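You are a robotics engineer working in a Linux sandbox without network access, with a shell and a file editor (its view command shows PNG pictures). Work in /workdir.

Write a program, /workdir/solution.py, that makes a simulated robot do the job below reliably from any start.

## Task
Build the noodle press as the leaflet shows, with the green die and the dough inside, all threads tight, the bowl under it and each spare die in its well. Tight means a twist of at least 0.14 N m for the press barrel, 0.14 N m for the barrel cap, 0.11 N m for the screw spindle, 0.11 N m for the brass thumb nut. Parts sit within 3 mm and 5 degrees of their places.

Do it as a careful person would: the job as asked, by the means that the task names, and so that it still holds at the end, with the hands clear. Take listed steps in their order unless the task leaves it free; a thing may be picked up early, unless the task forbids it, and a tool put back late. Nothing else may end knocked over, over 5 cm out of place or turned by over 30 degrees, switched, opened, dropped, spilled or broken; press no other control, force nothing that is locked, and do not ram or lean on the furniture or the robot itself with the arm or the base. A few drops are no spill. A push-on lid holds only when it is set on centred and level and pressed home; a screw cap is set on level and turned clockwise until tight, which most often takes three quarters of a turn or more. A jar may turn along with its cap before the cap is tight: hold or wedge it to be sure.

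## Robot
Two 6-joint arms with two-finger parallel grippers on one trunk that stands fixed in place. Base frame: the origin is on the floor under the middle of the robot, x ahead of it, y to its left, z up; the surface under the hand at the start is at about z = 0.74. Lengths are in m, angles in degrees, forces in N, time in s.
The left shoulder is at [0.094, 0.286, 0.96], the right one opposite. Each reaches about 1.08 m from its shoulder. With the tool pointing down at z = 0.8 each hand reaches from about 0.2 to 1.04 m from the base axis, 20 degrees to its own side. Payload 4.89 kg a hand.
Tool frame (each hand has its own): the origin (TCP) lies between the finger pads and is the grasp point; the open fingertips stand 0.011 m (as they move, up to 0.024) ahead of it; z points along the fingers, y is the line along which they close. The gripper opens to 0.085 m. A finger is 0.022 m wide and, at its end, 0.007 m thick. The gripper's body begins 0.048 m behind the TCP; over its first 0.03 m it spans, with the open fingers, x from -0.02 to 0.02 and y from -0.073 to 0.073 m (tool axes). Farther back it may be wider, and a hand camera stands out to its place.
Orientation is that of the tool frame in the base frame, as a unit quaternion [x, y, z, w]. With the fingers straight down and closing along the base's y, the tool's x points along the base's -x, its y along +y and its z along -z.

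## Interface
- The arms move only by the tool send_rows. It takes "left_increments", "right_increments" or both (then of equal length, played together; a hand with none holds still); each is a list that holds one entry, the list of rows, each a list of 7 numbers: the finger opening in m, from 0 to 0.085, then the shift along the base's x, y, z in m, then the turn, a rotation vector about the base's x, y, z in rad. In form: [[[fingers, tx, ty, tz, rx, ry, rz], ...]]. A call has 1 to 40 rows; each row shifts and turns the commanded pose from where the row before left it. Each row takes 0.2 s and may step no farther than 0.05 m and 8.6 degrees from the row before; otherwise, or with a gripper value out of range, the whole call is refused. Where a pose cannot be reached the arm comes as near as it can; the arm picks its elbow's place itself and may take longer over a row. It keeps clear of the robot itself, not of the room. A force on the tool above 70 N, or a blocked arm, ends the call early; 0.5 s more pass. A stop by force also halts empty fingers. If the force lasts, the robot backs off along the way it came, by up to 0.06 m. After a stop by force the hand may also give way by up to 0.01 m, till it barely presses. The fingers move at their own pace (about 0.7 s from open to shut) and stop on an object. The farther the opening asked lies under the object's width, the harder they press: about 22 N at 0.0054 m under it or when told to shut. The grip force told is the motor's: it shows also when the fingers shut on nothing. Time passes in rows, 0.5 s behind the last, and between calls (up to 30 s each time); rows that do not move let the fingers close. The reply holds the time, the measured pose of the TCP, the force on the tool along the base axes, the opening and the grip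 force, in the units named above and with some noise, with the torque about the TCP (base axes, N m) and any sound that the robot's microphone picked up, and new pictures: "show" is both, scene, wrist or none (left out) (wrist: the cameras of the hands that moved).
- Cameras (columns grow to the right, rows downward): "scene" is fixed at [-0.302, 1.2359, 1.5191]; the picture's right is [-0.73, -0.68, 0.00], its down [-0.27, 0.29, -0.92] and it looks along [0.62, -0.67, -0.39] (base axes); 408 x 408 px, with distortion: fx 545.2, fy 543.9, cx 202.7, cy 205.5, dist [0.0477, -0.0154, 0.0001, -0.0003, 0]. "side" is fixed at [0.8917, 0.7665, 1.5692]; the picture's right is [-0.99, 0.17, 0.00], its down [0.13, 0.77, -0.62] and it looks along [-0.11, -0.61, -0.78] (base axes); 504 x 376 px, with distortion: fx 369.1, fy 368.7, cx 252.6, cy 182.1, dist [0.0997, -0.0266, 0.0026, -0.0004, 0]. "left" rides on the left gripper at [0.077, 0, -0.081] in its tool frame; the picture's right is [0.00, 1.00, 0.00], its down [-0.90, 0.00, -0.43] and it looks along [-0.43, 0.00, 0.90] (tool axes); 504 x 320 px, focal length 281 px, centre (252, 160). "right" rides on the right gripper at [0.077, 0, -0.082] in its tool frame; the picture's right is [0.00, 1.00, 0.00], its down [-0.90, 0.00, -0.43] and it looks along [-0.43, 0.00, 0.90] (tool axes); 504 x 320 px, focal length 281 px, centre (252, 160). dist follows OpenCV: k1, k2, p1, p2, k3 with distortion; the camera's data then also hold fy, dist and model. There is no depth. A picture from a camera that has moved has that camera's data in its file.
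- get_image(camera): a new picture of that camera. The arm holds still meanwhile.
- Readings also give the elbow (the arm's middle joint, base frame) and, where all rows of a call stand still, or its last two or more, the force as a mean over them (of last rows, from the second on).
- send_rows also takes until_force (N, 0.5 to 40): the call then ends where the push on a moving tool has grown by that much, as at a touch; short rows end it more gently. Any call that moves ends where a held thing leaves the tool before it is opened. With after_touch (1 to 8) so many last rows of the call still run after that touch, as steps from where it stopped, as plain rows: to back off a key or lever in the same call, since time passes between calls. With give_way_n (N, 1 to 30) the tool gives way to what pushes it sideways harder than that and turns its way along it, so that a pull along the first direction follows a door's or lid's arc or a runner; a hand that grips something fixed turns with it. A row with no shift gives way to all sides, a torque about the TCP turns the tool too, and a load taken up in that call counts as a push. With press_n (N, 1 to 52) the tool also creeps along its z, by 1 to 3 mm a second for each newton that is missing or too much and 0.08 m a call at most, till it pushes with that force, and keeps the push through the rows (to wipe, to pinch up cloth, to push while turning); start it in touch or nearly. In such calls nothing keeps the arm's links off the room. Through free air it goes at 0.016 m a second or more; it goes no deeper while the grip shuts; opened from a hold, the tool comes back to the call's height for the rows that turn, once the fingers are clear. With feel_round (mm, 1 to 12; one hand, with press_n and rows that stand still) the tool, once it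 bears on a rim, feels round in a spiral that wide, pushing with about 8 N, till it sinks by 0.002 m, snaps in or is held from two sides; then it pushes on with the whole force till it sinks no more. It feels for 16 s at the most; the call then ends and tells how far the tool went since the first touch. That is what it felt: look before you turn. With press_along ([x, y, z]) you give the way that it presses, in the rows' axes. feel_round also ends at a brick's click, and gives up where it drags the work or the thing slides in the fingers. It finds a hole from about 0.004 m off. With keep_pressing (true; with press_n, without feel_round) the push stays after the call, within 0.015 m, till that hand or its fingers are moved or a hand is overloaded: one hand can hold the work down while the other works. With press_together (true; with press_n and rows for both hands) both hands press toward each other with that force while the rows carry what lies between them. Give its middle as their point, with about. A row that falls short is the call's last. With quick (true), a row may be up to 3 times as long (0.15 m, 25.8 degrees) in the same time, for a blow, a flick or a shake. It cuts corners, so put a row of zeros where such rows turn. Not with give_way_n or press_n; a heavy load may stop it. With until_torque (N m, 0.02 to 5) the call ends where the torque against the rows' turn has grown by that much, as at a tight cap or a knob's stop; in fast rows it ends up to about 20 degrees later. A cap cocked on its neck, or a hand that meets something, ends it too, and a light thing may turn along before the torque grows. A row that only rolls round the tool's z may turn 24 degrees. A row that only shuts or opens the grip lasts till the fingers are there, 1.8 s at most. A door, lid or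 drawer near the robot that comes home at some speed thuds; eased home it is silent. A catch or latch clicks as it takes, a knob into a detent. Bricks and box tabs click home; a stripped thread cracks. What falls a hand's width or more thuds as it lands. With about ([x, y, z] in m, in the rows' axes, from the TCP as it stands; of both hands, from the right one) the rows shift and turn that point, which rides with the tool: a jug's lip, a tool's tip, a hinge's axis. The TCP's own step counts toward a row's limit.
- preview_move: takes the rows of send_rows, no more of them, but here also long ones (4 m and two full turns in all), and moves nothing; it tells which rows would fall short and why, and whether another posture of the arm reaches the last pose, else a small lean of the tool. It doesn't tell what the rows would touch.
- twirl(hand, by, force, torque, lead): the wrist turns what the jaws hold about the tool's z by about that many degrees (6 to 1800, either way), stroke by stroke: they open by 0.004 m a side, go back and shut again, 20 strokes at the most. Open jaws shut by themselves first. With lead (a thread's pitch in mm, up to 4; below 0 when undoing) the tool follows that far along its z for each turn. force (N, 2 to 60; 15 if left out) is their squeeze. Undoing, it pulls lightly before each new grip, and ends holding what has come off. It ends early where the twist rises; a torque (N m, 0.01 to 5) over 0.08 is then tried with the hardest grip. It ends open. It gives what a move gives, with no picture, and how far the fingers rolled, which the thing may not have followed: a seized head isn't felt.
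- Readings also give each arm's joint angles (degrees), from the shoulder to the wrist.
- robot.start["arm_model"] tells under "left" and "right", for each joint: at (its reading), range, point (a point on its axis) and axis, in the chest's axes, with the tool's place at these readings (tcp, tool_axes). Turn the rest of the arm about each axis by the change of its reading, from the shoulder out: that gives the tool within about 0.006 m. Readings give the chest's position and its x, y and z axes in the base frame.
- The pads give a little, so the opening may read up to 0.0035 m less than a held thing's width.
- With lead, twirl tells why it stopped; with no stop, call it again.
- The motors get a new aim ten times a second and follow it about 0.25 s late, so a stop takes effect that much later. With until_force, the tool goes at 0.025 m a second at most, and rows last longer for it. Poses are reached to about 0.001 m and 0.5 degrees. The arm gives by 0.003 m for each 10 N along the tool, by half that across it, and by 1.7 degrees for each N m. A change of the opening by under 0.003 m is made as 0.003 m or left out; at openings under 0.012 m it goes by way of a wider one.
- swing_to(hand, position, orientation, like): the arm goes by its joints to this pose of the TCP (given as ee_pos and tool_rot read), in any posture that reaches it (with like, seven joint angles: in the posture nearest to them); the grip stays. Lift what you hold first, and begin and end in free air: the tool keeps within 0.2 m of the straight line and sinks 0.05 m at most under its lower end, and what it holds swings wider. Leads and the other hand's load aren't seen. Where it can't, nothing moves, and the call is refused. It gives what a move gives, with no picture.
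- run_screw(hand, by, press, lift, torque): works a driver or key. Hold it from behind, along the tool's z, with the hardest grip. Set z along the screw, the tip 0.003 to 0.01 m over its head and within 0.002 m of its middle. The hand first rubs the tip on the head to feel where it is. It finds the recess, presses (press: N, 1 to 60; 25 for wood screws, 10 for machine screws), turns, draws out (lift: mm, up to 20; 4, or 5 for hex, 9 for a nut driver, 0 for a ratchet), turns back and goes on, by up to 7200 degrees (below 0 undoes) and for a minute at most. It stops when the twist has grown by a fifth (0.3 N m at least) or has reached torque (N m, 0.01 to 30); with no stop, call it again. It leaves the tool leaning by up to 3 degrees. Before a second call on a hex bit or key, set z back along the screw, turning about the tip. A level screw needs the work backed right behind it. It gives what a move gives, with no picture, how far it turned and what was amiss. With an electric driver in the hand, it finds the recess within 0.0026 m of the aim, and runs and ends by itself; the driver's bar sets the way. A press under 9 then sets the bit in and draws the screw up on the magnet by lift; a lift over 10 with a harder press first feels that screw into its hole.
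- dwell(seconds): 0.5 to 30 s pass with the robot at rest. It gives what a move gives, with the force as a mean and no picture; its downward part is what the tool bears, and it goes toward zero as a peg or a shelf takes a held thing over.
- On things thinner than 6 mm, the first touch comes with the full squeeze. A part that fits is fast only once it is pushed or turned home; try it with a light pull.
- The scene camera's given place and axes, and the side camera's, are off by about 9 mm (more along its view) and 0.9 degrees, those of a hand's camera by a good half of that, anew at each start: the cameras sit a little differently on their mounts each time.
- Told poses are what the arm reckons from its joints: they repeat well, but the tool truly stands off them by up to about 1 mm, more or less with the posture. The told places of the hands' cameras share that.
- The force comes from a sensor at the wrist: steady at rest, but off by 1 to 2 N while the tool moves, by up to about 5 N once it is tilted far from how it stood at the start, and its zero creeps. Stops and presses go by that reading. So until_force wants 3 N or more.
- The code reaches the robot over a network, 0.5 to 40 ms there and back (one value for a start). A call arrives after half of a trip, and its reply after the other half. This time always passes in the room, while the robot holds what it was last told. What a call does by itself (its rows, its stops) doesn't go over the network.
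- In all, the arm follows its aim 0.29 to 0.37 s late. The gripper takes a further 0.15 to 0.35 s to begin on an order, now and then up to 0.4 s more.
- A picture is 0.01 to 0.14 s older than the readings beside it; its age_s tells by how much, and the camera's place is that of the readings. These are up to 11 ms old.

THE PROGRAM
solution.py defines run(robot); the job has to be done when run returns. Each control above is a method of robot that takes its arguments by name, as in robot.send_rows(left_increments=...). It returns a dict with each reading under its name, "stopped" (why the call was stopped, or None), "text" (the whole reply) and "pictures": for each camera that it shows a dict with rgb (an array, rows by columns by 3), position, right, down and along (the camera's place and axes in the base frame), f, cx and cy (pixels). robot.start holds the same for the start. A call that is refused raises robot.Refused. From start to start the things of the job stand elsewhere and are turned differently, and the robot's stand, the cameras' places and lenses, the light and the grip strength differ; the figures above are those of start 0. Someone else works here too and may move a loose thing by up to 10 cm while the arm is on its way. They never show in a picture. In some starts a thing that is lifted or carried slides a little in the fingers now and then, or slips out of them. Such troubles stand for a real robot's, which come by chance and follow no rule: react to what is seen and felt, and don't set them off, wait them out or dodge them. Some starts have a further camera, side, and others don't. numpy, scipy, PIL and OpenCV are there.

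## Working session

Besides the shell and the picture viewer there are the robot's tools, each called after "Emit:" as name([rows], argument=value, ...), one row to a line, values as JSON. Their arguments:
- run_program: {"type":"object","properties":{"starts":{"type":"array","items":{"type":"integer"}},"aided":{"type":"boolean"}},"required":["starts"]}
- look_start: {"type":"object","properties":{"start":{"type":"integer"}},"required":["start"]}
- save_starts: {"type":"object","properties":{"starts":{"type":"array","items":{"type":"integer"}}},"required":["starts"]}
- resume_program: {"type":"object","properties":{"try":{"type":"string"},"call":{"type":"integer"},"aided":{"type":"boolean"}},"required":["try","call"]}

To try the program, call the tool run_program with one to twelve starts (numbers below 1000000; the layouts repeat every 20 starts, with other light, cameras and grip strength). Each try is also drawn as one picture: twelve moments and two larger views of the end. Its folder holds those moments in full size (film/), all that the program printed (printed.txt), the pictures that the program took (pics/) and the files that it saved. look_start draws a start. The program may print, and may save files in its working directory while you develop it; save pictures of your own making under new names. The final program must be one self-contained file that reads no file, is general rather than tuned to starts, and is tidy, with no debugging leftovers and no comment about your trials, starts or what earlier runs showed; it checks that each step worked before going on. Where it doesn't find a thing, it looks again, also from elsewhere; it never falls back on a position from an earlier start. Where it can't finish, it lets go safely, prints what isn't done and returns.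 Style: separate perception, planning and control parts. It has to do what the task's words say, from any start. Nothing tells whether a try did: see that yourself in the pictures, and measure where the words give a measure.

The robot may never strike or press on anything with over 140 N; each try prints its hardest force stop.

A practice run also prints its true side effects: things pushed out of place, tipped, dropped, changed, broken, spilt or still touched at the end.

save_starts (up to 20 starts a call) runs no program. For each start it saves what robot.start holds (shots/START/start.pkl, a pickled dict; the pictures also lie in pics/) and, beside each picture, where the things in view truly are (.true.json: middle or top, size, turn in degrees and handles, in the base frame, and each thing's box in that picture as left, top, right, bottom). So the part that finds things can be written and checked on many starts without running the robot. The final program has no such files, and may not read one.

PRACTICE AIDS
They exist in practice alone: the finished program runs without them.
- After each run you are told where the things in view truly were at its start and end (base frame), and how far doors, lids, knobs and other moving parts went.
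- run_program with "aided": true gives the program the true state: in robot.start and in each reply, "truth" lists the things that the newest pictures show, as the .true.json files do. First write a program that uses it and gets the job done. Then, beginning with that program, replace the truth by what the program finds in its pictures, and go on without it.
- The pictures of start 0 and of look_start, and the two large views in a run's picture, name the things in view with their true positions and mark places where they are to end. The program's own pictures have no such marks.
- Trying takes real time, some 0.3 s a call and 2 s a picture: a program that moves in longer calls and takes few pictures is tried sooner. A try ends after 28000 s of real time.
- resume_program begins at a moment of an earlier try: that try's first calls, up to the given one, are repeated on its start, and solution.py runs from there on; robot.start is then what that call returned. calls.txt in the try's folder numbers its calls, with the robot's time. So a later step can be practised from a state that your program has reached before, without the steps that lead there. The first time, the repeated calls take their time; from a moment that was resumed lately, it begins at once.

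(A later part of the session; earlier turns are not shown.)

Emit:
run_program(starts=[228,230,231,232,233,234,235,236,237,238,239,240], aided=true)

```text
start 228: the program ran to its end; ended at 1233 s after 396 calls; force stops 0; side effects: none; picture: runs/053_start228/film.png
truly, at the start (base frame, m): noodle press stand middle [0.78, 0.002, 0.79], turned -91.0 degrees; enamel bowl middle [0.604, 0.391, 0.762], turned -108.0 degrees; green noodle die middle [0.786, -0.441, 0.746], turned -177.0 degrees; white noodle die middle [0.752, -0.209, 0.746], turned 161.0 degrees; orange noodle die middle [0.618, -0.075, 0.746], turned 26.0 degrees; blue noodle die middle [0.86, -0.365, 0.746], turned 158.0 degrees; rice dough middle [0.762, 0.4, 0.761], turned 101.0 degrees; brass piston middle [0.995, 0.196, 0.754], turned 173.0 degrees; red hand wheel middle [0.604, -0.451, 0.746], turned 137.0 degrees; press barrel middle [0.539, 0.035, 0.767], turned -112.0 degrees; barrel cap middle [0.665, 0.211, 0.754], turned -54.0 degrees; screw spindle middle [0.515, -0.102, 0.752], turned -74.0 degrees; brass thumb nut middle [0.828, -0.276, 0.749], turned 74.0 degrees; spindle holder middle [0.635, -0.24, 0.755], turned -90.0 degrees; green saucer middle [0.77, 0.3, 0.743], turned -90.0 degrees
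truly, at the end (base frame, m): noodle press stand middle [0.78, 0.003, 0.79], turned -91.0 degrees; enamel bowl middle [0.782, 0.038, 0.782], turned -85.0 degrees; green noodle die middle [0.781, 0.038, 0.843], turned -180.0 degrees; white noodle die middle [0.718, -0.095, 0.762], turned 160.0 degrees; orange noodle die middle [0.777, -0.094, 0.762], turned 69.0 degrees; blue noodle die middle [0.837, -0.097, 0.762], turned 156.0 degrees; rice dough middle [0.781, 0.038, 0.87], turned 99.0 degrees; brass piston middle [0.78, 0.037, 0.905], turned 173.0 degrees; red hand wheel middle [0.781, 0.038, 0.994], turned -105.0 degrees; press barrel middle [0.781, 0.038, 0.875], turned -105.0 degrees; barrel cap middle [0.781, 0.038, 0.923], turned -41.0 degrees; screw spindle middle [0.781, 0.038, 0.967], turned 71.0 degrees; brass thumb nut middle [0.781, 0.038, 1.009], turned 161.0 degrees
Trouble: the wheel left the fingers
The noodle press is built.
calls 396 s 1201

start 230: the program ran to its end; ended at 1179 s after 365 calls; force stops 0; side effects: none; picture: runs/053_start230/film.png
truly, at the start (base frame, m): noodle press stand middle [0.694, 0.009, 0.79], turned -98.0 degrees; enamel bowl middle [0.448, 0.287, 0.762], turned 17.0 degrees; green noodle die middle [0.336, -0.277, 0.746], turned -178.0 degrees; white noodle die middle [0.538, -0.059, 0.746], turned -110.0 degrees; orange noodle die middle [0.678, -0.322, 0.746], turned 68.0 degrees; blue noodle die middle [0.405, -0.068, 0.746], turned 162.0 degrees; rice dough middle [0.64, 0.426, 0.761], turned -7.0 degrees; brass piston middle [0.508, 0.132, 0.754], turned 145.0 degrees; red hand wheel middle [0.531, -0.412, 0.746], turned 104.0 degrees; press barrel middle [0.613, 0.25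, 0.767], turned 17.0 degrees; barrel cap middle [0.728, 0.215, 0.754], turned -61.0 degrees; screw spindle middle [0.532, 0.004, 0.752], turned 157.0 degrees; brass thumb nut middle [0.409, 0.071, 0.749], turned -80.0 degrees; spindle holder middle [0.535, -0.19, 0.755], turned -90.0 degrees; green saucer middle [0.67, 0.35, 0.743], turned -90.0 degrees; leaflet middle [0.944, -0.24, 0.873], turned -87.0 degrees
truly, at the end (base frame, m): noodle press stand middle [0.694, 0.009, 0.79], turned -99.0 degrees; enamel bowl middle [0.699, 0.045, 0.782], turned 38.0 degrees; green noodle die middle [0.698, 0.044, 0.843], turned -172.0 degrees; white noodle die middle [0.62, -0.078, 0.762], turned -104.0 degrees; orange noodle die middle [0.68, -0.087, 0.762], turned 135.0 degrees; blue noodle die middle [0.739, -0.098, 0.762], turned 110.0 degrees; rice dough middle [0.699, 0.044, 0.87], turned -4.0 degrees; brass piston middle [0.698, 0.044, 0.905], turned 159.0 degrees; red hand wheel middle [0.699, 0.044, 0.994], turned -141.0 degrees; press barrel middle [0.699, 0.044, 0.875], turned -83.0 degrees; barrel cap middle [0.699, 0.044, 0.923], turned 37.0 degrees; screw spindle middle [0.699, 0.044, 0.967], turned -54.0 degrees; brass thumb nut middle [0.699, 0.044, 1.009], turned 16.0 degrees
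The noodle press is built.
calls 365 s 1154

start 231: the program ran to its end; ended at 1128 s after 354 calls; force stops 0; side effects: none; picture: runs/053_start231/film.png
truly, at the start (base frame, m): noodle press stand middle [0.695, -0.109, 0.79], turned -85.0 degrees; enamel bowl middle [0.473, 0.265, 0.762], turned 155.0 degrees; green noodle die middle [0.478, -0.471, 0.746], turned 135.0 degrees; white noodle die middle [0.464, -0.218, 0.746], turned -58.0 degrees; orange noodle die middle [0.773, -0.296, 0.746], turned -108.0 degrees; blue noodle die middle [0.672, -0.336, 0.746], turned 110.0 degrees; rice dough middle [0.597, 0.249, 0.761], turned -99.0 degrees; brass piston middle [0.544, -0.014, 0.754], turned 66.0 degrees; red hand wheel middle [0.622, -0.477, 0.746], turned -163.0 degrees; press barrel middle [0.846, 0.167, 0.767], turned 100.0 degrees; barrel cap middle [0.484, 0.084, 0.754], turned 72.0 degrees; screw spindle middle [0.546, -0.167, 0.752], turned -46.0 degrees; brass thumb nut middle [0.433, -0.075, 0.749], turned -84.0 degrees; spindle holder middle [0.535, -0.34, 0.755], turned -90.0 degrees; green saucer middle [0.67, 0.2, 0.743], turned -90.0 degrees; leaflet middle [0.953, -0.308, 0.873], turned -89.0 degrees
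truly, at the end (base frame, m): noodle press stand middle [0.695, -0.108, 0.79], turned -86.0 degrees; enamel bowl middle [0.692, -0.073, 0.782], turned 115.0 degrees; green noodle die middle [0.692, -0.073, 0.843], turned 140.0 degrees; white noodle die middle [0.642, -0.211, 0.762], turned -53.0 degrees; orange noodle die middle [0.703, -0.205, 0.762], turned -163.0 degrees; blue noodle die middle [0.762, -0.202, 0.762], turned 116.0 degrees; rice dough middle [0.691, -0.073, 0.87], turned -97.0 degrees; brass piston middle [0.692, -0.073, 0.905], turned 74.0 degrees; red hand wheel middle [0.692, -0.073, 0.994], turned -69.0 degrees; press barrel middle [0.692, -0.074, 0.875], turned -100.0 degrees; barrel cap middle [0.692, -0.074, 0.923], turned 165.0 degrees; screw spindle middle [0.692, -0.074, 0.967], turned -71.0 degrees; brass thumb nut middle [0.692, -0.074, 1.009], turned 9.0 degrees; spindle holder middle [0.535, -0.34, 0.755], turned -90.0 degrees
The noodle press is built.
calls 354 s 1091

start 232: the program ran to its end; ended at 1096 s after 343 calls; force stops 0; side effects: none; picture: runs/053_start232/film.png
truly, at the start (base frame, m): noodle press stand middle [0.719, -0.091, 0.79], turned -86.0 degrees; enamel bowl middle [0.469, -0.015, 0.762], turned -14.0 degrees; green noodle die middle [0.473, -0.126, 0.746], turned -25.0 degrees; white noodle die middle [0.793, -0.47, 0.746], turned -147.0 degrees; orange noodle die middle [0.766, -0.279, 0.746], turned 135.0 degrees; blue noodle die middle [0.56, -0.392, 0.746], turned 155.0 degrees; rice dough middle [0.615, 0.325, 0.761], turned -109.0 degrees; brass piston middle [0.605, 0.135, 0.754], turned -3.0 degrees; red hand wheel middle [0.43, -0.389, 0.746], turned 134.0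 degrees; press barrel middle [0.894, 0.124, 0.767], turned -129.0 degrees; barrel cap middle [0.491, 0.166, 0.754], turned -28.0 degrees; screw spindle middle [0.414, -0.242, 0.752], turned -161.0 degrees; brass thumb nut middle [0.698, 0.114, 0.749], turned 45.0 degrees; spindle holder middle [0.585, -0.29, 0.755], turned -90.0 degrees; leaflet middle [0.996, -0.201, 0.873], turned -84.0 degrees; green saucer middle [0.72, 0.25, 0.743], turned -90.0 degrees
truly, at the end (base frame, m): noodle press stand middle [0.719, -0.091, 0.79], turned -87.0 degrees; enamel bowl middle [0.718, -0.055, 0.782], turned -68.0 degrees; green noodle die middle [0.716, -0.056, 0.843], turned -19.0 degrees; white noodle die middle [0.665, -0.192, 0.762], turned -114.0 degrees; orange noodle die middle [0.725, -0.189, 0.762], turned -161.0 degrees; blue noodle die middle [0.785, -0.185, 0.762], turned 159.0 degrees; rice dough middle [0.717, -0.055, 0.87], turned -103.0 degrees; brass piston middle [0.717, -0.056, 0.905], turned 2.0 degrees; red hand wheel middle [0.717, -0.055, 0.994], turned -100.0 degrees; press barrel middle [0.717, -0.056, 0.875], turned 154.0 degrees; barrel cap middle [0.717, -0.056, 0.923], turned 66.0 degrees; screw spindle middle [0.717, -0.056, 0.967], turned -102.0 degrees; brass thumb nut middle [0.717, -0.056, 1.009], turned 137.0 degrees
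The noodle press is built.
calls 343 s 1093

start 233: the program ran to its end; ended at 1293 s after 413 calls; force stops 0; side effects: none; picture: runs/053_start233/film.png
truly, at the start (base frame, m): noodle press stand middle [0.701, -0.045, 0.79], turned -88.0 degrees; enamel bowl middle [0.401, 0.165, 0.762], turned -25.0 degrees; green noodle die middle [0.829, -0.311, 0.746], turned -166.0 degrees; white noodle die middle [0.818, -0.241, 0.746], turned 65.0 degrees; orange noodle die middle [0.853, 0.001, 0.746], turned 168.0 degrees; blue noodle die middle [0.421, -0.12, 0.746], turned 135.0 degrees; rice dough middle [0.914, 0.202, 0.761], turned 99.0 degrees; brass piston middle [0.821, 0.138, 0.754], turned -107.0 degrees; red hand wheel middle [0.583, -0.484, 0.746], turned -32.0 degrees; press barrel middle [0.94, 0.086, 0.767], turned 161.0 degrees; barrel cap middle [0.547, -0.038, 0.754], turned 26.0 degrees; screw spindle middle [0.523, -0.143, 0.752], turned 80.0 degrees; brass thumb nut middle [0.735, -0.342, 0.749], turned -49.0 degrees; spindle holder middle [0.585, -0.29, 0.755], turned -90.0 degrees; green saucer middle [0.72, 0.25, 0.743], turned -90.0 degrees; leaflet middle [0.98, -0.3, 0.873], turned -89.0 degrees
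truly, at the end (base frame, m): noodle press stand middle [0.699, -0.045, 0.79], turned -89.0 degrees; enamel bowl middle [0.7, -0.01, 0.782], turned -27.0 degrees; green noodle die middle [0.699, -0.011, 0.843], turned -164.0 degrees; white noodle die middle [0.643, -0.144, 0.762], turned 96.0 degrees; orange noodle die middle [0.701, -0.142, 0.762], turned -148.0 degrees; blue noodle die middle [0.761, -0.142, 0.762], turned 90.0 degrees; rice dough middle [0.699, -0.009, 0.87], turned 104.0 degrees; brass piston middle [0.699, -0.01, 0.905], turned -107.0 degrees; red hand wheel middle [0.699, -0.01, 0.994], turned 18.0 degrees; press barrel middle [0.699, -0.01, 0.875], turned 74.0 degrees; barrel cap middle [0.699, -0.01, 0.923], turned 118.0 degrees; screw spindle middle [0.699, -0.01, 0.967], turned -76.0 degrees; brass thumb nut middle [0.699, -0.01, 1.009], turned 40.0 degrees
Trouble: the bowl left the fingers
Trouble: the spindle slid in the fingers
Trouble: the spindle slid in the fingers
The noodle press is built.
calls 413 s 1188

start 234: the program ran to its end; ended at 1177 s after 372 calls; force stops 0; side effects: none; picture: runs/053_start234/film.png
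truly, at the start (base frame, m): noodle press stand middle [0.77, -0.12, 0.79], turned -90.0 degrees; enamel bowl middle [0.506, 0.086, 0.762], turned -66.0 degrees; green noodle die middle [0.509, -0.348, 0.746], turned -104.0 degrees; white noodle die middle [0.736, -0.354, 0.746], turned 104.0 degrees; orange noodle die middle [0.806, -0.338, 0.746], turned 36.0 degrees; blue noodle die middle [0.554, -0.217, 0.746], turned -126.0 degrees; rice dough middle [0.865, 0.237, 0.761], turned -170.0 degrees; brass piston middle [1.011, 0.115, 0.754], turned -61.0 degrees; red hand wheel middle [0.675, -0.504, 0.746], turned -175.0 degrees; press barrel middle [0.758, 0.359, 0.767], turned -74.0 degrees; barrel cap middle [0.733, 0.083, 0.754], turned -30.0 degrees; screw spindle middle [0.572, -0.138, 0.752], turned -73.0 degrees; brass thumb nut middle [0.63, -0.228, 0.749], turned -17.0 degrees; spindle holder middle [0.635, -0.34, 0.755], turned -90.0 degrees; green saucer middle [0.77, 0.2, 0.743], turned -90.0 degrees
truly, at the end (base frame, m): noodle press stand middle [0.769, -0.12, 0.79], turned -91.0 degrees; enamel bowl middle [0.77, -0.085, 0.782], turned -95.0 degrees; green noodle die middle [0.77, -0.085, 0.843], turned -105.0 degrees; white noodle die middle [0.708, -0.217, 0.762], turned 136.0 degrees; orange noodle die middle [0.768, -0.218, 0.762], turned 94.0 degrees; blue noodle die middle [0.828, -0.218, 0.762], turned -158.0 degrees; rice dough middle [0.77, -0.085, 0.87], turned -171.0 degrees; brass piston middle [0.77, -0.085, 0.905], turned -61.0 degrees; red hand wheel middle [0.769, -0.085, 0.994], turned -12.0 degrees; press barrel middle [0.769, -0.085, 0.875], turned -75.0 degrees; barrel cap middle [0.769, -0.085, 0.923], turned 59.0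 degrees; screw spindle middle [0.769, -0.085, 0.967], turned 73.0 degrees; brass thumb nut middle [0.769, -0.085, 1.009], turned 73.0 degrees
Trouble: the fingers missed the white die
The noodle press is built.
calls 372 s 1174

start 235: the program ran to its end; ended at 1168 s after 361 calls; force stops 0; side effects: none; picture: runs/053_start235/film.png
truly, at the start (base frame, m): noodle press stand middle [0.81, 0.012, 0.79], turned 90.0 degrees; enamel bowl middle [0.664, 0.235, 0.762], turned -93.0 degrees; green noodle die middle [0.822, -0.376, 0.746], turned 149.0 degrees; white noodle die middle [0.503, 0.008, 0.746], turned 170.0 degrees; orange noodle die middle [0.767, -0.249, 0.746], turned 82.0 degrees; blue noodle die middle [0.6, -0.145, 0.746], turned 164.0 degrees; rice dough middle [0.704, 0.381, 0.761], turned 151.0 degrees; brass piston middle [0.633, 0.042, 0.754], turned 74.0 degrees; red hand wheel middle [0.609, -0.448, 0.746], turned 151.0 degrees; press barrel middle [0.884, 0.202, 0.767], turned -160.0 degrees; barrel cap middle [0.547, 0.205, 0.754], turned 156.0 degrees; screw spindle middle [0.677, -0.052, 0.752], turned -6.0 degrees; brass thumb nut middle [0.565, 0.002, 0.749], turned -50.0 degrees; green saucer middle [0.77, 0.3, 0.743], turned -90.0 degrees; spindle holder middle [0.635, -0.24, 0.755], turned -90.0 degrees
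truly, at the end (base frame, m): noodle press stand middle [0.809, 0.012, 0.79], turned 90.0 degrees; enamel bowl middle [0.807, -0.023, 0.782], turned -74.0 degrees; green noodle die middle [0.809, -0.023, 0.843], turned 149.0 degrees; white noodle die middle [0.87, 0.109, 0.762], turned -158.0 degrees; orange noodle die middle [0.809, 0.11, 0.762], turned 156.0 degrees; blue noodle die middle [0.749, 0.11, 0.762], turned 134.0 degrees; rice dough middle [0.809, -0.023, 0.87], turned 149.0 degrees; brass piston middle [0.808, -0.023, 0.905], turned 65.0 degrees; red hand wheel middle [0.808, -0.023, 0.994], turned -106.0 degrees; press barrel middle [0.808, -0.023, 0.875], turned 79.0 degrees; barrel cap middle [0.808, -0.023, 0.923], turned -116.0 degrees; screw spindle middle [0.808, -0.023, 0.967], turned 72.0 degrees; brass thumb nut middle [0.808, -0.023, 1.009], turned 40.0 degrees
Trouble: the white die left the fingers
The noodle press is built.
calls 361 s 1122

start 236: the program ran to its end; ended at 1133 s after 352 calls; force stops 0; side effects: none; picture: runs/053_start236/film.png
truly, at the start (base frame, m): noodle press stand middle [0.77, -0.07, 0.79], turned -90.0 degrees; enamel bowl middle [0.57, 0.259, 0.762], turned 88.0 degrees; green noodle die middle [0.524, -0.38, 0.746], turned 56.0 degrees; white noodle die middle [0.796, -0.34, 0.746], turned 51.0 degrees; orange noodle die middle [0.721, -0.269, 0.746], turned 13.0 degrees; blue noodle die middle [0.731, -0.44, 0.746], turned 178.0 degrees; rice dough middle [0.763, 0.372, 0.761], turned -127.0 degrees; brass piston middle [0.888, 0.14, 0.754], turned -111.0 degrees; red hand wheel middle [0.658, -0.559, 0.746], turned -34.0 degrees; press barrel middle [0.742, 0.135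, 0.767], turned 86.0 degrees; barrel cap middle [0.591, -0.074, 0.754], turned 144.0 degrees; screw spindle middle [0.583, -0.191, 0.752], turned 126.0 degrees; brass thumb nut middle [0.868, -0.328, 0.749], turned -158.0 degrees; green saucer middle [0.77, 0.25, 0.743], turned -90.0 degrees; spindle holder middle [0.635, -0.29, 0.755], turned -90.0 degrees
truly, at the end (base frame, m): noodle press stand middle [0.768, -0.069, 0.79], turned -91.0 degrees; enamel bowl middle [0.769, -0.034, 0.782], turned 115.0 degrees; green noodle die middle [0.768, -0.035, 0.843], turned 58.0 degrees; white noodle die middle [0.707, -0.167, 0.762], turned 51.0 degrees; orange noodle die middle [0.767, -0.166, 0.762], turned 75.0 degrees; blue noodle die middle [0.827, -0.168, 0.762], turned 175.0 degrees; rice dough middle [0.769, -0.033, 0.87], turned -130.0 degrees; brass piston middle [0.769, -0.034, 0.905], turned -115.0 degrees; red hand wheel middle [0.768, -0.034, 0.994], turned 73.0 degrees; press barrel middle [0.768, -0.034, 0.875], turned -105.0 degrees; barrel cap middle [0.768, -0.034, 0.923], turned -126.0 degrees; screw spindle middle [0.768, -0.034, 0.967], turned -110.0 degrees; brass thumb nut middle [0.768, -0.034, 1.009], turned -71.0 degrees
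The noodle press is built.
calls 352 s 1059

start 237: the program ran to its end; ended at 1271 s after 410 calls; force stops 0; side effects: none; picture: runs/053_start237/film.png
truly, at the start (base frame, m): noodle press stand middle [0.803, 0.015, 0.79], turned -84.0 degrees; enamel bowl middle [0.719, 0.262, 0.762], turned -91.0 degrees; green noodle die middle [0.893, -0.334, 0.746], turned 68.0 degrees; white noodle die middle [0.597, -0.173, 0.746], turned 157.0 degrees; orange noodle die middle [0.836, -0.196, 0.746], turned -5.0 degrees; blue noodle die middle [0.625, 0.028, 0.746], turned 91.0 degrees; rice dough middle [0.979, 0.159, 0.761], turned 151.0 degrees; brass piston middle [0.612, 0.185, 0.754], turned -73.0 degrees; red hand wheel middle [0.702, -0.426, 0.746], turned 18.0 degrees; press barrel middle [0.868, 0.221, 0.767], turned -23.0 degrees; barrel cap middle [0.628, 0.397, 0.754], turned 41.0 degrees; screw spindle middle [0.738, -0.289, 0.752], turned -130.0 degrees; brass thumb nut middle [0.597, -0.287, 0.749], turned 150.0 degrees; spindle holder middle [0.685, -0.19, 0.755], turned -90.0 degrees; green saucer middle [0.82, 0.35, 0.743], turned -90.0 degrees; leaflet middle [1.071, -0.184, 0.873], turned -98.0 degrees
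truly, at the end (base frame, m): noodle press stand middle [0.803, 0.015, 0.79], turned -84.0 degrees; enamel bowl middle [0.801, 0.05, 0.782], turned -130.0 degrees; green noodle die middle [0.8, 0.05, 0.843], turned 73.0 degrees; white noodle die middle [0.754, -0.089, 0.762], turned 163.0 degrees; orange noodle die middle [0.813, -0.084, 0.762], turned 60.0 degrees; blue noodle die middle [0.872, -0.077, 0.762], turned 52.0 degrees; rice dough middle [0.801, 0.049, 0.87], turned 157.0 degrees; brass piston middle [0.8, 0.05, 0.905], turned -66.0 degrees; red hand wheel middle [0.8, 0.05, 0.994], turned 130.0 degrees; press barrel middle [0.8, 0.05, 0.875], turned 116.0 degrees; barrel cap middle [0.8, 0.05, 0.923], turned 142.0 degrees; screw spindle middle [0.8, 0.05, 0.967], turned -54.0 degrees; brass thumb nut middle [0.8, 0.05, 1.009], turned -115.0 degrees
The noodle press is built.
calls 410 s 1169

start 238: the program ran to its end; ended at 1743 s after 682 calls; force stops 0; side effects: none; picture: runs/053_start238/film.png
truly, at the start (base frame, m): noodle press stand middle [0.761, -0.069, 0.79], turned 90.0 degrees; enamel bowl middle [0.445, 0.168, 0.762], turned -177.0 degrees; green noodle die middle [0.722, -0.327, 0.746], turned -97.0 degrees; white noodle die middle [0.735, -0.497, 0.746], turned 166.0 degrees; orange noodle die middle [0.846, -0.328, 0.746], turned -16.0 degrees; blue noodle die middle [0.601, -0.207, 0.746], turned -61.0 degrees; rice dough middle [0.617, 0.145, 0.761], turned 142.0 degrees; brass piston middle [0.95, 0.146, 0.754], turned -76.0 degrees; red hand wheel middle [0.541, -0.532, 0.746], turned -4.0 degrees; press barrel middle [0.977, 0.025, 0.767], turned 115.0 degrees; barrel cap middle [0.542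, 0.015, 0.754], turned -73.0 degrees; screw spindle middle [0.521, -0.329, 0.752], turned 142.0 degrees; brass thumb nut middle [0.611, -0.069, 0.749], turned 67.0 degrees; spindle holder middle [0.635, -0.34, 0.755], turned -90.0 degrees; green saucer middle [0.77, 0.2, 0.743], turned -90.0 degrees
truly, at the end (base frame, m): noodle press stand middle [0.76, -0.069, 0.79], turned 90.0 degrees; enamel bowl middle [0.759, -0.104, 0.782], turned -177.0 degrees; green noodle die middle [0.76, -0.104, 0.843], turned -99.0 degrees; white noodle die middle [0.82, 0.028, 0.762], turned -165.0 degrees; orange noodle die middle [0.761, 0.029, 0.762], turned 61.0 degrees; blue noodle die middle [0.7, 0.028, 0.762], turned -92.0 degrees; rice dough middle [1.133, 0.034, 0.757], turned -5.0 degrees; brass piston middle [0.759, -0.104, 0.863], turned -79.0 degrees; red hand wheel middle [0.541, -0.532, 0.746], turned -4.0 degrees; press barrel middle [0.76, -0.104, 0.875], turned 75.0 degrees; barrel cap middle [0.542, 0.015, 0.754], turned -73.0 degrees; screw spindle middle [0.521, -0.329, 0.752], turned 142.0 degrees; brass thumb nut middle [0.611, -0.069, 0.749], turned 67.0 degrees
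Trouble: the fingers missed the orange die
Trouble: the barrel left the fingers
Trouble: the barrel left the fingers
Trouble: the dough left the fingers
Trouble: the dough is nowhere to be seen
Trouble: the piston is not fast in its place
Trouble: the fingers missed the piston
Trouble: the fingers missed the piston
Trouble: the fingers missed the piston
Trouble: the fingers missed the piston
Trouble: the fingers missed the piston
Trouble: the fingers missed the piston
Trouble: the fingers missed the piston
Trouble: the fingers missed the piston
Trouble: the fingers missed the piston
Trouble: the fingers missed the piston
Trouble: the fingers missed the piston
Giving up: the trouble persists
Not done: piston, cap, spindle, wheel, thumb nut
calls 682 s 1392

start 239: the program ran to its end; ended at 1384 s after 440 calls; force stops 0; side effects: none; picture: runs/053_start239/film.png
truly, at the start (base frame, m): noodle press stand middle [0.742, -0.017, 0.79], turned -93.0 degrees; enamel bowl middle [0.506, -0.035, 0.762], turned 164.0 degrees; green noodle die middle [0.582, -0.158, 0.746], turned 164.0 degrees; white noodle die middle [0.738, -0.216, 0.746], turned -141.0 degrees; orange noodle die middle [0.826, -0.237, 0.746], turned 121.0 degrees; blue noodle die middle [0.509, -0.155, 0.746], turned -178.0 degrees; rice dough middle [0.852, 0.278, 0.761], turned 122.0 degrees; brass piston middle [0.495, 0.283, 0.754], turned 11.0 degrees; red hand wheel middle [0.569, -0.368, 0.746], turned 180.0 degrees; press barrel middle [0.58, 0.426, 0.767], turned 149.0 degrees; barrel cap middle [0.581, 0.112, 0.754], turned 161.0 degrees; screw spindle middle [0.475, -0.249, 0.752], turned -167.0 degrees; brass thumb nut middle [0.745, -0.349, 0.749],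 turned -79.0 degrees; spindle holder middle [0.585, -0.24, 0.755], turned -90.0 degrees; green saucer middle [0.72, 0.3, 0.743], turned -90.0 degrees
truly, at the end (base frame, m): noodle press stand middle [0.741, -0.017, 0.79], turned -93.0 degrees; enamel bowl middle [0.745, 0.018, 0.782], turned 103.0 degrees; green noodle die middle [0.744, 0.018, 0.843], turned 161.0 degrees; white noodle die middle [0.676, -0.11, 0.762], turned -146.0 degrees; orange noodle die middle [0.736, -0.114, 0.762], turned -162.0 degrees; blue noodle die middle [0.796, -0.117, 0.762], turned 178.0 degrees; rice dough middle [0.744, 0.019, 0.87], turned 121.0 degrees; brass piston middle [0.744, 0.019, 0.905], turned 12.0 degrees; red hand wheel middle [0.743, 0.019, 0.994], turned -76.0 degrees; press barrel middle [0.743, 0.018, 0.875], turned 102.0 degrees; barrel cap middle [0.743, 0.018, 0.923], turned -114.0 degrees; screw spindle middle [0.743, 0.018, 0.967], turned -79.0 degrees; brass thumb nut middle [0.743, 0.018, 1.009], turned 8.0 degrees
Trouble: the fingers missed the orange die
Trouble: the piston left the fingers
Trouble: the piston left the fingers
Trouble: the spindle slid in the fingers
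Trouble: the spindle slid in the fingers
Trouble: the thumb nut left the fingers
The noodle press is built.
calls 440 s 1240

start 240: the program ran to its end; ended at 1097 s after 352 calls; force stops 0; side effects: none; picture: runs/053_start240/film.png
truly, at the start (base frame, m): noodle press stand middle [0.796, 0.075, 0.79], turned -93.0 degrees; enamel bowl middle [0.629, 0.3, 0.762], turned 79.0 degrees; green noodle die middle [0.876, -0.244, 0.746], turned -134.0 degrees; white noodle die middle [0.888, -0.166, 0.746], turned -67.0 degrees; orange noodle die middle [0.794, -0.318, 0.746], turned 126.0 degrees; blue noodle die middle [0.584, -0.095, 0.746], turned 77.0 degrees; rice dough middle [0.892, 0.263, 0.761], turned 29.0 degrees; brass piston middle [0.954, 0.395, 0.754], turned 16.0 degrees; red hand wheel middle [0.61, -0.263, 0.746], turned -163.0 degrees; press barrel middle [0.984, 0.213, 0.767], turned 138.0 degrees; barrel cap middle [0.756, 0.519, 0.754], turned 171.0 degrees; screw spindle middle [0.829, -0.416, 0.752], turned -52.0 degrees; brass thumb nut middle [0.594, 0.075, 0.749], turned 170.0 degrees; spindle holder middle [0.685, -0.14, 0.755], turned -90.0 degrees; green saucer middle [0.82, 0.4, 0.743], turned -90.0 degrees; leaflet middle [1.046, -0.145, 0.873], turned -85.0 degrees
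truly, at the end (base frame, m): noodle press stand middle [0.796, 0.075, 0.79], turned -93.0 degrees; enamel bowl middle [0.799, 0.11, 0.782], turned 106.0 degrees; green noodle die middle [0.797, 0.11, 0.843], turned -137.0 degrees; white noodle die middle [0.731, -0.02, 0.762], turned -69.0 degrees; orange noodle die middle [0.79, -0.023, 0.762], turned -178.0 degrees; blue noodle die middle [0.85, -0.026, 0.762], turned 43.0 degrees; rice dough middle [0.797, 0.109, 0.87], turned 24.0 degrees; brass piston middle [0.797, 0.11, 0.905], turned 10.0 degrees; red hand wheel middle [0.798, 0.11, 0.994], turned -5.0 degrees; press barrel middle [0.798, 0.11, 0.875], turned 88.0 degrees; barrel cap middle [0.798, 0.11, 0.923], turned -100.0 degrees; screw spindle middle [0.798, 0.11, 0.967], turned 85.0 degrees; brass thumb nut middle [0.798, 0.11, 1.009], turned -120.0 degrees
The noodle press is built.
calls 352 s 1006
```

```bash
cd /workdir; ls; wc -l src/*.py
```

```text
build.py
dev
pics
runs
shots
solution.py
src
start0
tools
view
    14 src/00_header.py
   107 src/10_geometry.py
   171 src/20_shapes.py
   141 src/25_catalogue.py
   153 src/30_view.py
   230 src/35_fit.py
   225 src/40_search.py
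    58 src/50_kinematics.py
   178 src/55_room.py
   241 src/60_plan.py
    68 src/65_leaflet.py
   214 src/70_arm.py
   223 src/75_lookout.py
   184 src/80_fitter.py
   143 src/85_fitting.py
    67 src/90_job.py
  2417 total
```

```bash
cd /workdir; cat src/75_lookout.py; cat src/65_leaflet.py
```

```text
# ----------------------------------------------------------------------------
# Control: moving the cameras and keeping the scene up to date
# ----------------------------------------------------------------------------
class Lookout:
    FOUND = 0.40            # the score from which a search has found a thing
    CONFIRMED = 0.50        # the support from which a part is where it was expected
    STAND_CONFIRMED = 0.44  # the same for the stand, on which parts cast shadows
    SEEN_HOME = 0.42        # the same for a part in its place, which the press half hides
    UNMOVED = 0.40          # the same for a thing that is only seen in passing
    SURVEY = [(0.42, 0.12, None), (0.42, 0.44, None), (0.68, 0.44, None), (0.68, 0.13, None),
              (0.90, 0.12, 160), (0.90, 0.42, 160)]
    SURVEY_VARIATIONS = [(0.0, 0.41), (0.05, 0.41), (-0.03, 0.35), (0.09, 0.35), (0.02, 0.30)]     # offset, height
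    ROUND_THE_STAND = [(135, -20, -0.05, 0.05), (135, 0, 0, 0), (45, 0, 0, 0), (0, 20, -0.08, 0.02),
                       (-45, 0, 0, 0), (-90, 0, -0.07, 0.06), (-135, 0, 0, 0)]

    def __init__(self, arms, scene):
        self.arms, self.scene = arms, scene
        self.variations = itertools.cycle(self.SURVEY_VARIATIONS)

    def views_from(self, arm, choices):
        """One picture from each list of tool poses, taken at the first pose that the arm can get to."""
        self.arms.use(arm.space)
        views = []
        for tools in choices:
            tool = next(filter(arm.can_stand_at, tools), None)
            if tool is not None:
                arm.travel(tool)
                views.append(arm.picture(past_load=True))
        return views

    def picture(self, arm):
        if arm.load:
            self.scene.put(arm.load.thing, arm.pose @ arm.load.in_hand)
        return arm.picture()

    def survey(self):
        """Pictures of the whole table from above, each arm taking its own half, from other places each time."""
        (offset, height), views = next(self.variations), []
        for arm in self.arms.in_turn():
            choices, space = [], arm.space
            for x, y, back in self.SURVEY:
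                eye = np.array([x - offset, (y - offset) * space.sign, self.scene.table + height])
                axes = (tool_axes(space.kinematics.outward(eye - [0.1, 0, 0]) + back * space.sign, -22) if back
                        else tool_axes(0, -15))
                choices.append([pose(eye + rise * UP - axes @ CAMERA_AT, axes)
                                for rise in np.arange(0, 0.48 - height, 0.03)])
            views += self.views_from(arm, choices)
        return views

    def begin(self):
        """Finds the stand and the leaflet, calibrates both cameras on the stand, then finds the loose things."""
        scene, views = self.scene, []
        for arm in self.arms.both:
            arm.set_jaws(FULLY_OPEN)
        self.arms.use(self.arms.both[0].space)
        for _ in range(3):
            views += self.survey()
            for arm in self.arms.both:
                arm.camera.learn_wood([view for view in views if view.camera is arm.camera])
            scene.top = table_top(views, scene.table)
            if self.spot(views, STAND):
                break
        else:
            raise Mishap('the stand is nowhere to be seen')
        self.spot(views, LEAFLET)
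        for arm in self.arms.in_turn():
            self.calibrate(arm)
        if LEAFLET in scene.places:
            scene.put(LEAFLET, locate(views, LEAFLET, scene.places[LEAFLET], scene, Leeway(0.012, 2.0)).place)
        for thing in LOOSE_THINGS:
            if not self.spot(views, thing, ('lying' if thing in LIE_AT_FIRST else 'upright',)):
                scene.lost[thing] = []

    def calibrate(self, arm):
        kinematics = arm.space.kinematics
        for _ in range(4):
            over = self.scene.on_stand((-20, 0), 160)[:3, 3]
            spoke = (over - kinematics.base) * [1, 1, 0]
            over -= unit(spoke) * max(0.0, np.linalg.norm(spoke) - 0.85)
            views = self.views_from(arm, [[pose(over + out * unit(spoke) + rise * UP,
                                                tool_axes(kinematics.outward(over) + yaw * arm.space.sign, lean))]
                                          for yaw, lean, out, rise in self.ROUND_THE_STAND])
            place, supports = calibrate(arm.camera, views, self.scene)
            if len(supports) >= 4 and min(supports) > 0.55:
                self.scene.put(STAND, place)
                arm.camera.calibrated = True
                return
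            arm.camera.mount = np.eye(4)
            self.scene.lose(STAND)
            self.find(STAND)
        raise Mishap(f'the {arm.side} camera could not be calibrated')

    def spot(self, views, thing, postures=None):
        """Searches the pictures for a thing on the table. Returns whether it was found."""
        if thing is LEAFLET:
            return self.enter(views, thing, find_leaflet(views, self.scene))
        return self.enter(views, thing, max(search(views, thing, self.scene, postures or thing.postures)))

    def enter(self, views, thing, find):
        """Enters a find in the scene, if it is good enough. Returns whether it was."""
        if find.score < self.FOUND:
            return False
        on_table = raised(find.place, self.scene.table - find.place[2, 3])
        self.scene.put(thing, on_table if thing is STAND else find.place)
        if thing is SPINDLE and not is_tilted(find.place):
            self.scene.put(HOLDER, locate(views, HOLDER, on_table, self.scene, Leeway(1 * MM, 45)).place)
        return True

    def singles_out(self, views, thing, least, tried):
        """Looks closely at the untried places that the pictures suggest for a part, until it is found at one."""
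        scene = self.scene
        if not thing.width or self.arms.out.load:
            return self.spot(views, thing)
        finds = [find for ground in (None, STAND) for find in search(views, thing, scene, thing.postures, ground)]
        for find in sorted(finds, reverse=True):
            if find.score > least and len(tried) < 8 and all(level_distance(find.place, old) > 0.015 for old in tried):
                tried.append(find.place)
                middle, scene.places[thing] = thing.middle(find.place), find.place
                close = self.views_of(middle, 0.14 + 2.2 * thing.shape.radius, 30, (0, 120, -120))
                far, _ = best_views(views, [view.free for view in views], thing, scene.places.pop(thing), 1)
                if self.enter(far + close, thing, examine(far + close, thing, scene, middle)):
                    return True
        return False

    def face(self, point, distance, slant, yaw):
        """Brings a camera to look at a point. Returns its arm, or None where neither can."""
        for arm in self.arms.in_turn():
            tool = next(filter(arm.can_stand_at, arm.space.vantages(point, distance, slant, yaw)), None)
            if tool is not None:
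                self.arms.use(arm.space).travel(tool)
                return arm
        return None

    def views_of(self, point, distance, slant, yaws):
        point = np.array([*point[:2], self.scene.table])
        return [arm.picture(past_load=True) for yaw in yaws if (arm := self.face(point, distance, slant, yaw))]

    def find(self, thing):
        """Looks for a lost thing: on the press if it was there, where else it has been, and then everywhere."""
        scene, points, views, tried = self.scene, self.scene.lost[thing], [], []
        step = next((step for step in STEPS if step.thing not in scene.mounted), STEPS[-1])
        due = step.thing is thing
        was_there = due and any(level_distance(pose(point), step.place(scene)) < 0.02 for point in points)
        if was_there and self.finds_on_press(step):
            return True
        for yaw, point in itertools.product((0, 120), points):
            views += self.views_of(point, 0.36, 0, [yaw])
            if views and self.singles_out(views, thing, 0.25, tried):
                return True
        for _ in range(2):
            views += self.survey()
            for other in [other for other in scene.lost if other is not thing]:
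                self.spot(views, other)
            if self.singles_out(views, thing, 0.1, tried):
                return True
        return (due and self.finds_on_press(step)) or self.spot(views, thing)

    def finds_on_press(self, step):
        """Looks whether a lost part is in its place or just short of it."""
        points = self.scene.lost[step.thing]
        self.scene.put(step.thing, step.place(self.scene))
        if self.sees_home(step) or step.thing not in self.scene.lost:
            return True
        self.scene.lost[step.thing] = points
        return False

    def find_lost(self, *needed):
        """Finds all that has gone astray. A thing that is not needed is given up after one search."""
        for thing in set(needed) - set(self.scene.places):
            self.scene.lost.setdefault(thing, [])
        while self.scene.lost:
            thing = STAND if STAND in self.scene.lost else next(iter(self.scene.lost))
            if not self.find(thing):
                if thing is STAND or thing in needed:
                    self.scene.lose(STAND)      # it may have moved, with the thing on it
                    raise Mishap(f'the {thing.name} is nowhere to be seen')
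                del self.scene.lost[thing]

    def look(self, arm, target=None, doubtful=None):
        """Takes a picture, measures the target in it, and notes which of the things in view have gone."""
        scene, view = self.scene, self.picture(arm)
        for thing, place in list(scene.places.items()):
            if thing in (*scene.mounted, *scene.lost, doubtful, arm.load and arm.load.thing):
                continue
            if thing is target or self.in_plain_view(view, thing, place):
                sighting = locate([view], thing, place, scene, resting_leeway(thing, place, 6 * MM))
                needed = self.STAND_CONFIRMED if thing is STAND else self.CONFIRMED
                if sighting.support < (needed if thing is target else self.UNMOVED):
                    scene.lose(thing)
                elif thing is target and sighting.seen > 0.13:
                    scene.put(thing, sighting.place)
        return view

    def in_plain_view(self, view, thing, place):
        ray = thing.middle(place) - view.eye
        return (np.linalg.norm(ray) < 0.4 and angle_between(ray, -UP) < 55
                and Outline(view, thing, place, self.scene).seen > (0.45 if thing is STAND else 0.7))

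    def sees_home(self, step):
        """Measures from up to three sides whether a part is in its place. If not, notes where it is instead."""
        scene, thing = self.scene, step.thing
        best = Sighting(None, 0.0, 0.0)
        for yaw in (None, 0, 120, -120):
            arm = self.arms.out if yaw is None else self.face(*step.vantage(scene), yaw)
            view = arm and self.look(arm, STAND, thing)
            if STAND in scene.lost:
                self.find_lost()
            elif view:
                home = step.place(scene)
                sighting = locate([view], thing, home, scene, step.leeway)
                if colour_fill(view, thing, sighting.place, scene) < 0.15:      # an empty well has a die's edges
                    continue
                if sighting.support > self.SEEN_HOME and sighting.seen > 0.2 and step.accepts(home, sighting.place):
                    scene.put(thing, pose(home[:3, 3], sighting.place[:3, :3]))
                    return True
                best = max(best, sighting, key=lambda s: s.support * min(s.seen, 0.4))
        if best.support > self.CONFIRMED:
            scene.put(thing, best.place)
        else:
            scene.lose(thing)
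        return False


# ----------------------------------------------------------------------------
# Planning: the leaflet's steps. Heights are those of a part's foot over the table, in millimetres
# ----------------------------------------------------------------------------
@dataclass
class Step:
    thing: Thing
    fitting: str            # how the part goes home
    at: tuple               # where on the stand
    entry: float            # from here it comes straight down
    touch: float            # here it first bears on the press, or is let go
    home: float
    pitch: float = 0.0

    def spot(self, height, y=0.0, yaw=0.0):
        return pose(np.array([self.at[0], self.at[1] + y, height]) * MM, turn('z', yaw))

    def place(self, scene):
        return scene.places[STAND] @ self.spot(self.home)

    def is_near_home(self, scene):
        """Whether the part is over its place or, if it slides in, on the board in line with it."""
        if self.thing not in scene.places:
            return False
        x, y, z = (inverse(self.place(scene)) @ scene.places[self.thing])[:3, 3] / MM
        if self.fitting == 'slide':
            return abs(x) < 12 and -70 < y < 5 and abs(z) < 10
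        return np.hypot(x, y) < 6 and -5 < z < self.entry - self.home + 5

    def vantage(self, scene):
        """The point to look at, the distance and the slant for seeing the part in its place."""
        distance, slant = (0.24, 0) if self.fitting == 'feed' else (0.19, 20)
        return self.thing.middle(self.place(scene)), distance, slant

    @property
    def leeway(self):
        """How the part can be off its place after it has been fitted."""
        if self.touch == self.home:
            return Leeway(0.02 if self.fitting == 'slide' else 5 * MM)
        return Leeway(1 * MM, self.thing.period / 2, lift=0.012)

    def accepts(self, home, place):
        too_high = max(4.5, (self.touch - self.home) / 2) * MM
        return level_distance(home, place) < 2.6 * MM and abs(place[2, 3] - home[2, 3]) < too_high

    @cached_property
    def berths(self):
        if self.fitting == 'slide':
            return [Berth([self.spot(self.entry + 30, -93), self.spot(self.entry, -93), self.spot(self.entry, stop),
                           self.spot(self.home, stop)], STAND) for stop in (-25, -35, -45, -55)]
        lowest = self.touch if self.fitting == 'feed' else self.home
        yaw = -{'key': KEY_TURN, 'screw': START_TURN}.get(self.fitting, 0)
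        return [Berth([self.spot(self.entry), self.spot(lowest, yaw=yaw)], STAND, from_above=True)]


START_TURN = 90             # the most that a part is turned before its thread holds
KEY_TURN = 110              # the most that the wheel is turned to find its square
STEPS = [*(Step(die, 'set', WELLS_AT[die.name], 34, 16, 16) for die in SPARE_DIES),
         Step(BOWL, 'slide', COLLAR_AT, 27, 20, 20),
         Step(GREEN_DIE, 'set', COLLAR_AT, 114, 97, 97),
         Step(BARREL, 'screw', COLLAR_AT, 124, 98.3, 89, pitch=3),
         Step(DOUGH, 'feed', COLLAR_AT, 194, 158, 109),
         Step(PISTON, 'feed', COLLAR_AT, 194, 166.6, 151),
         Step(CAP, 'screw', COLLAR_AT, 194, 178.4, 169, pitch=3),
         Step(SPINDLE, 'screw', COLLAR_AT, 207, 192.8, 181, pitch=4),
         Step(WHEEL, 'key', COLLAR_AT, 279, 257, 247.7),
         Step(NUT, 'screw', COLLAR_AT, 278, 267.8, 260, pitch=1.3)]
```

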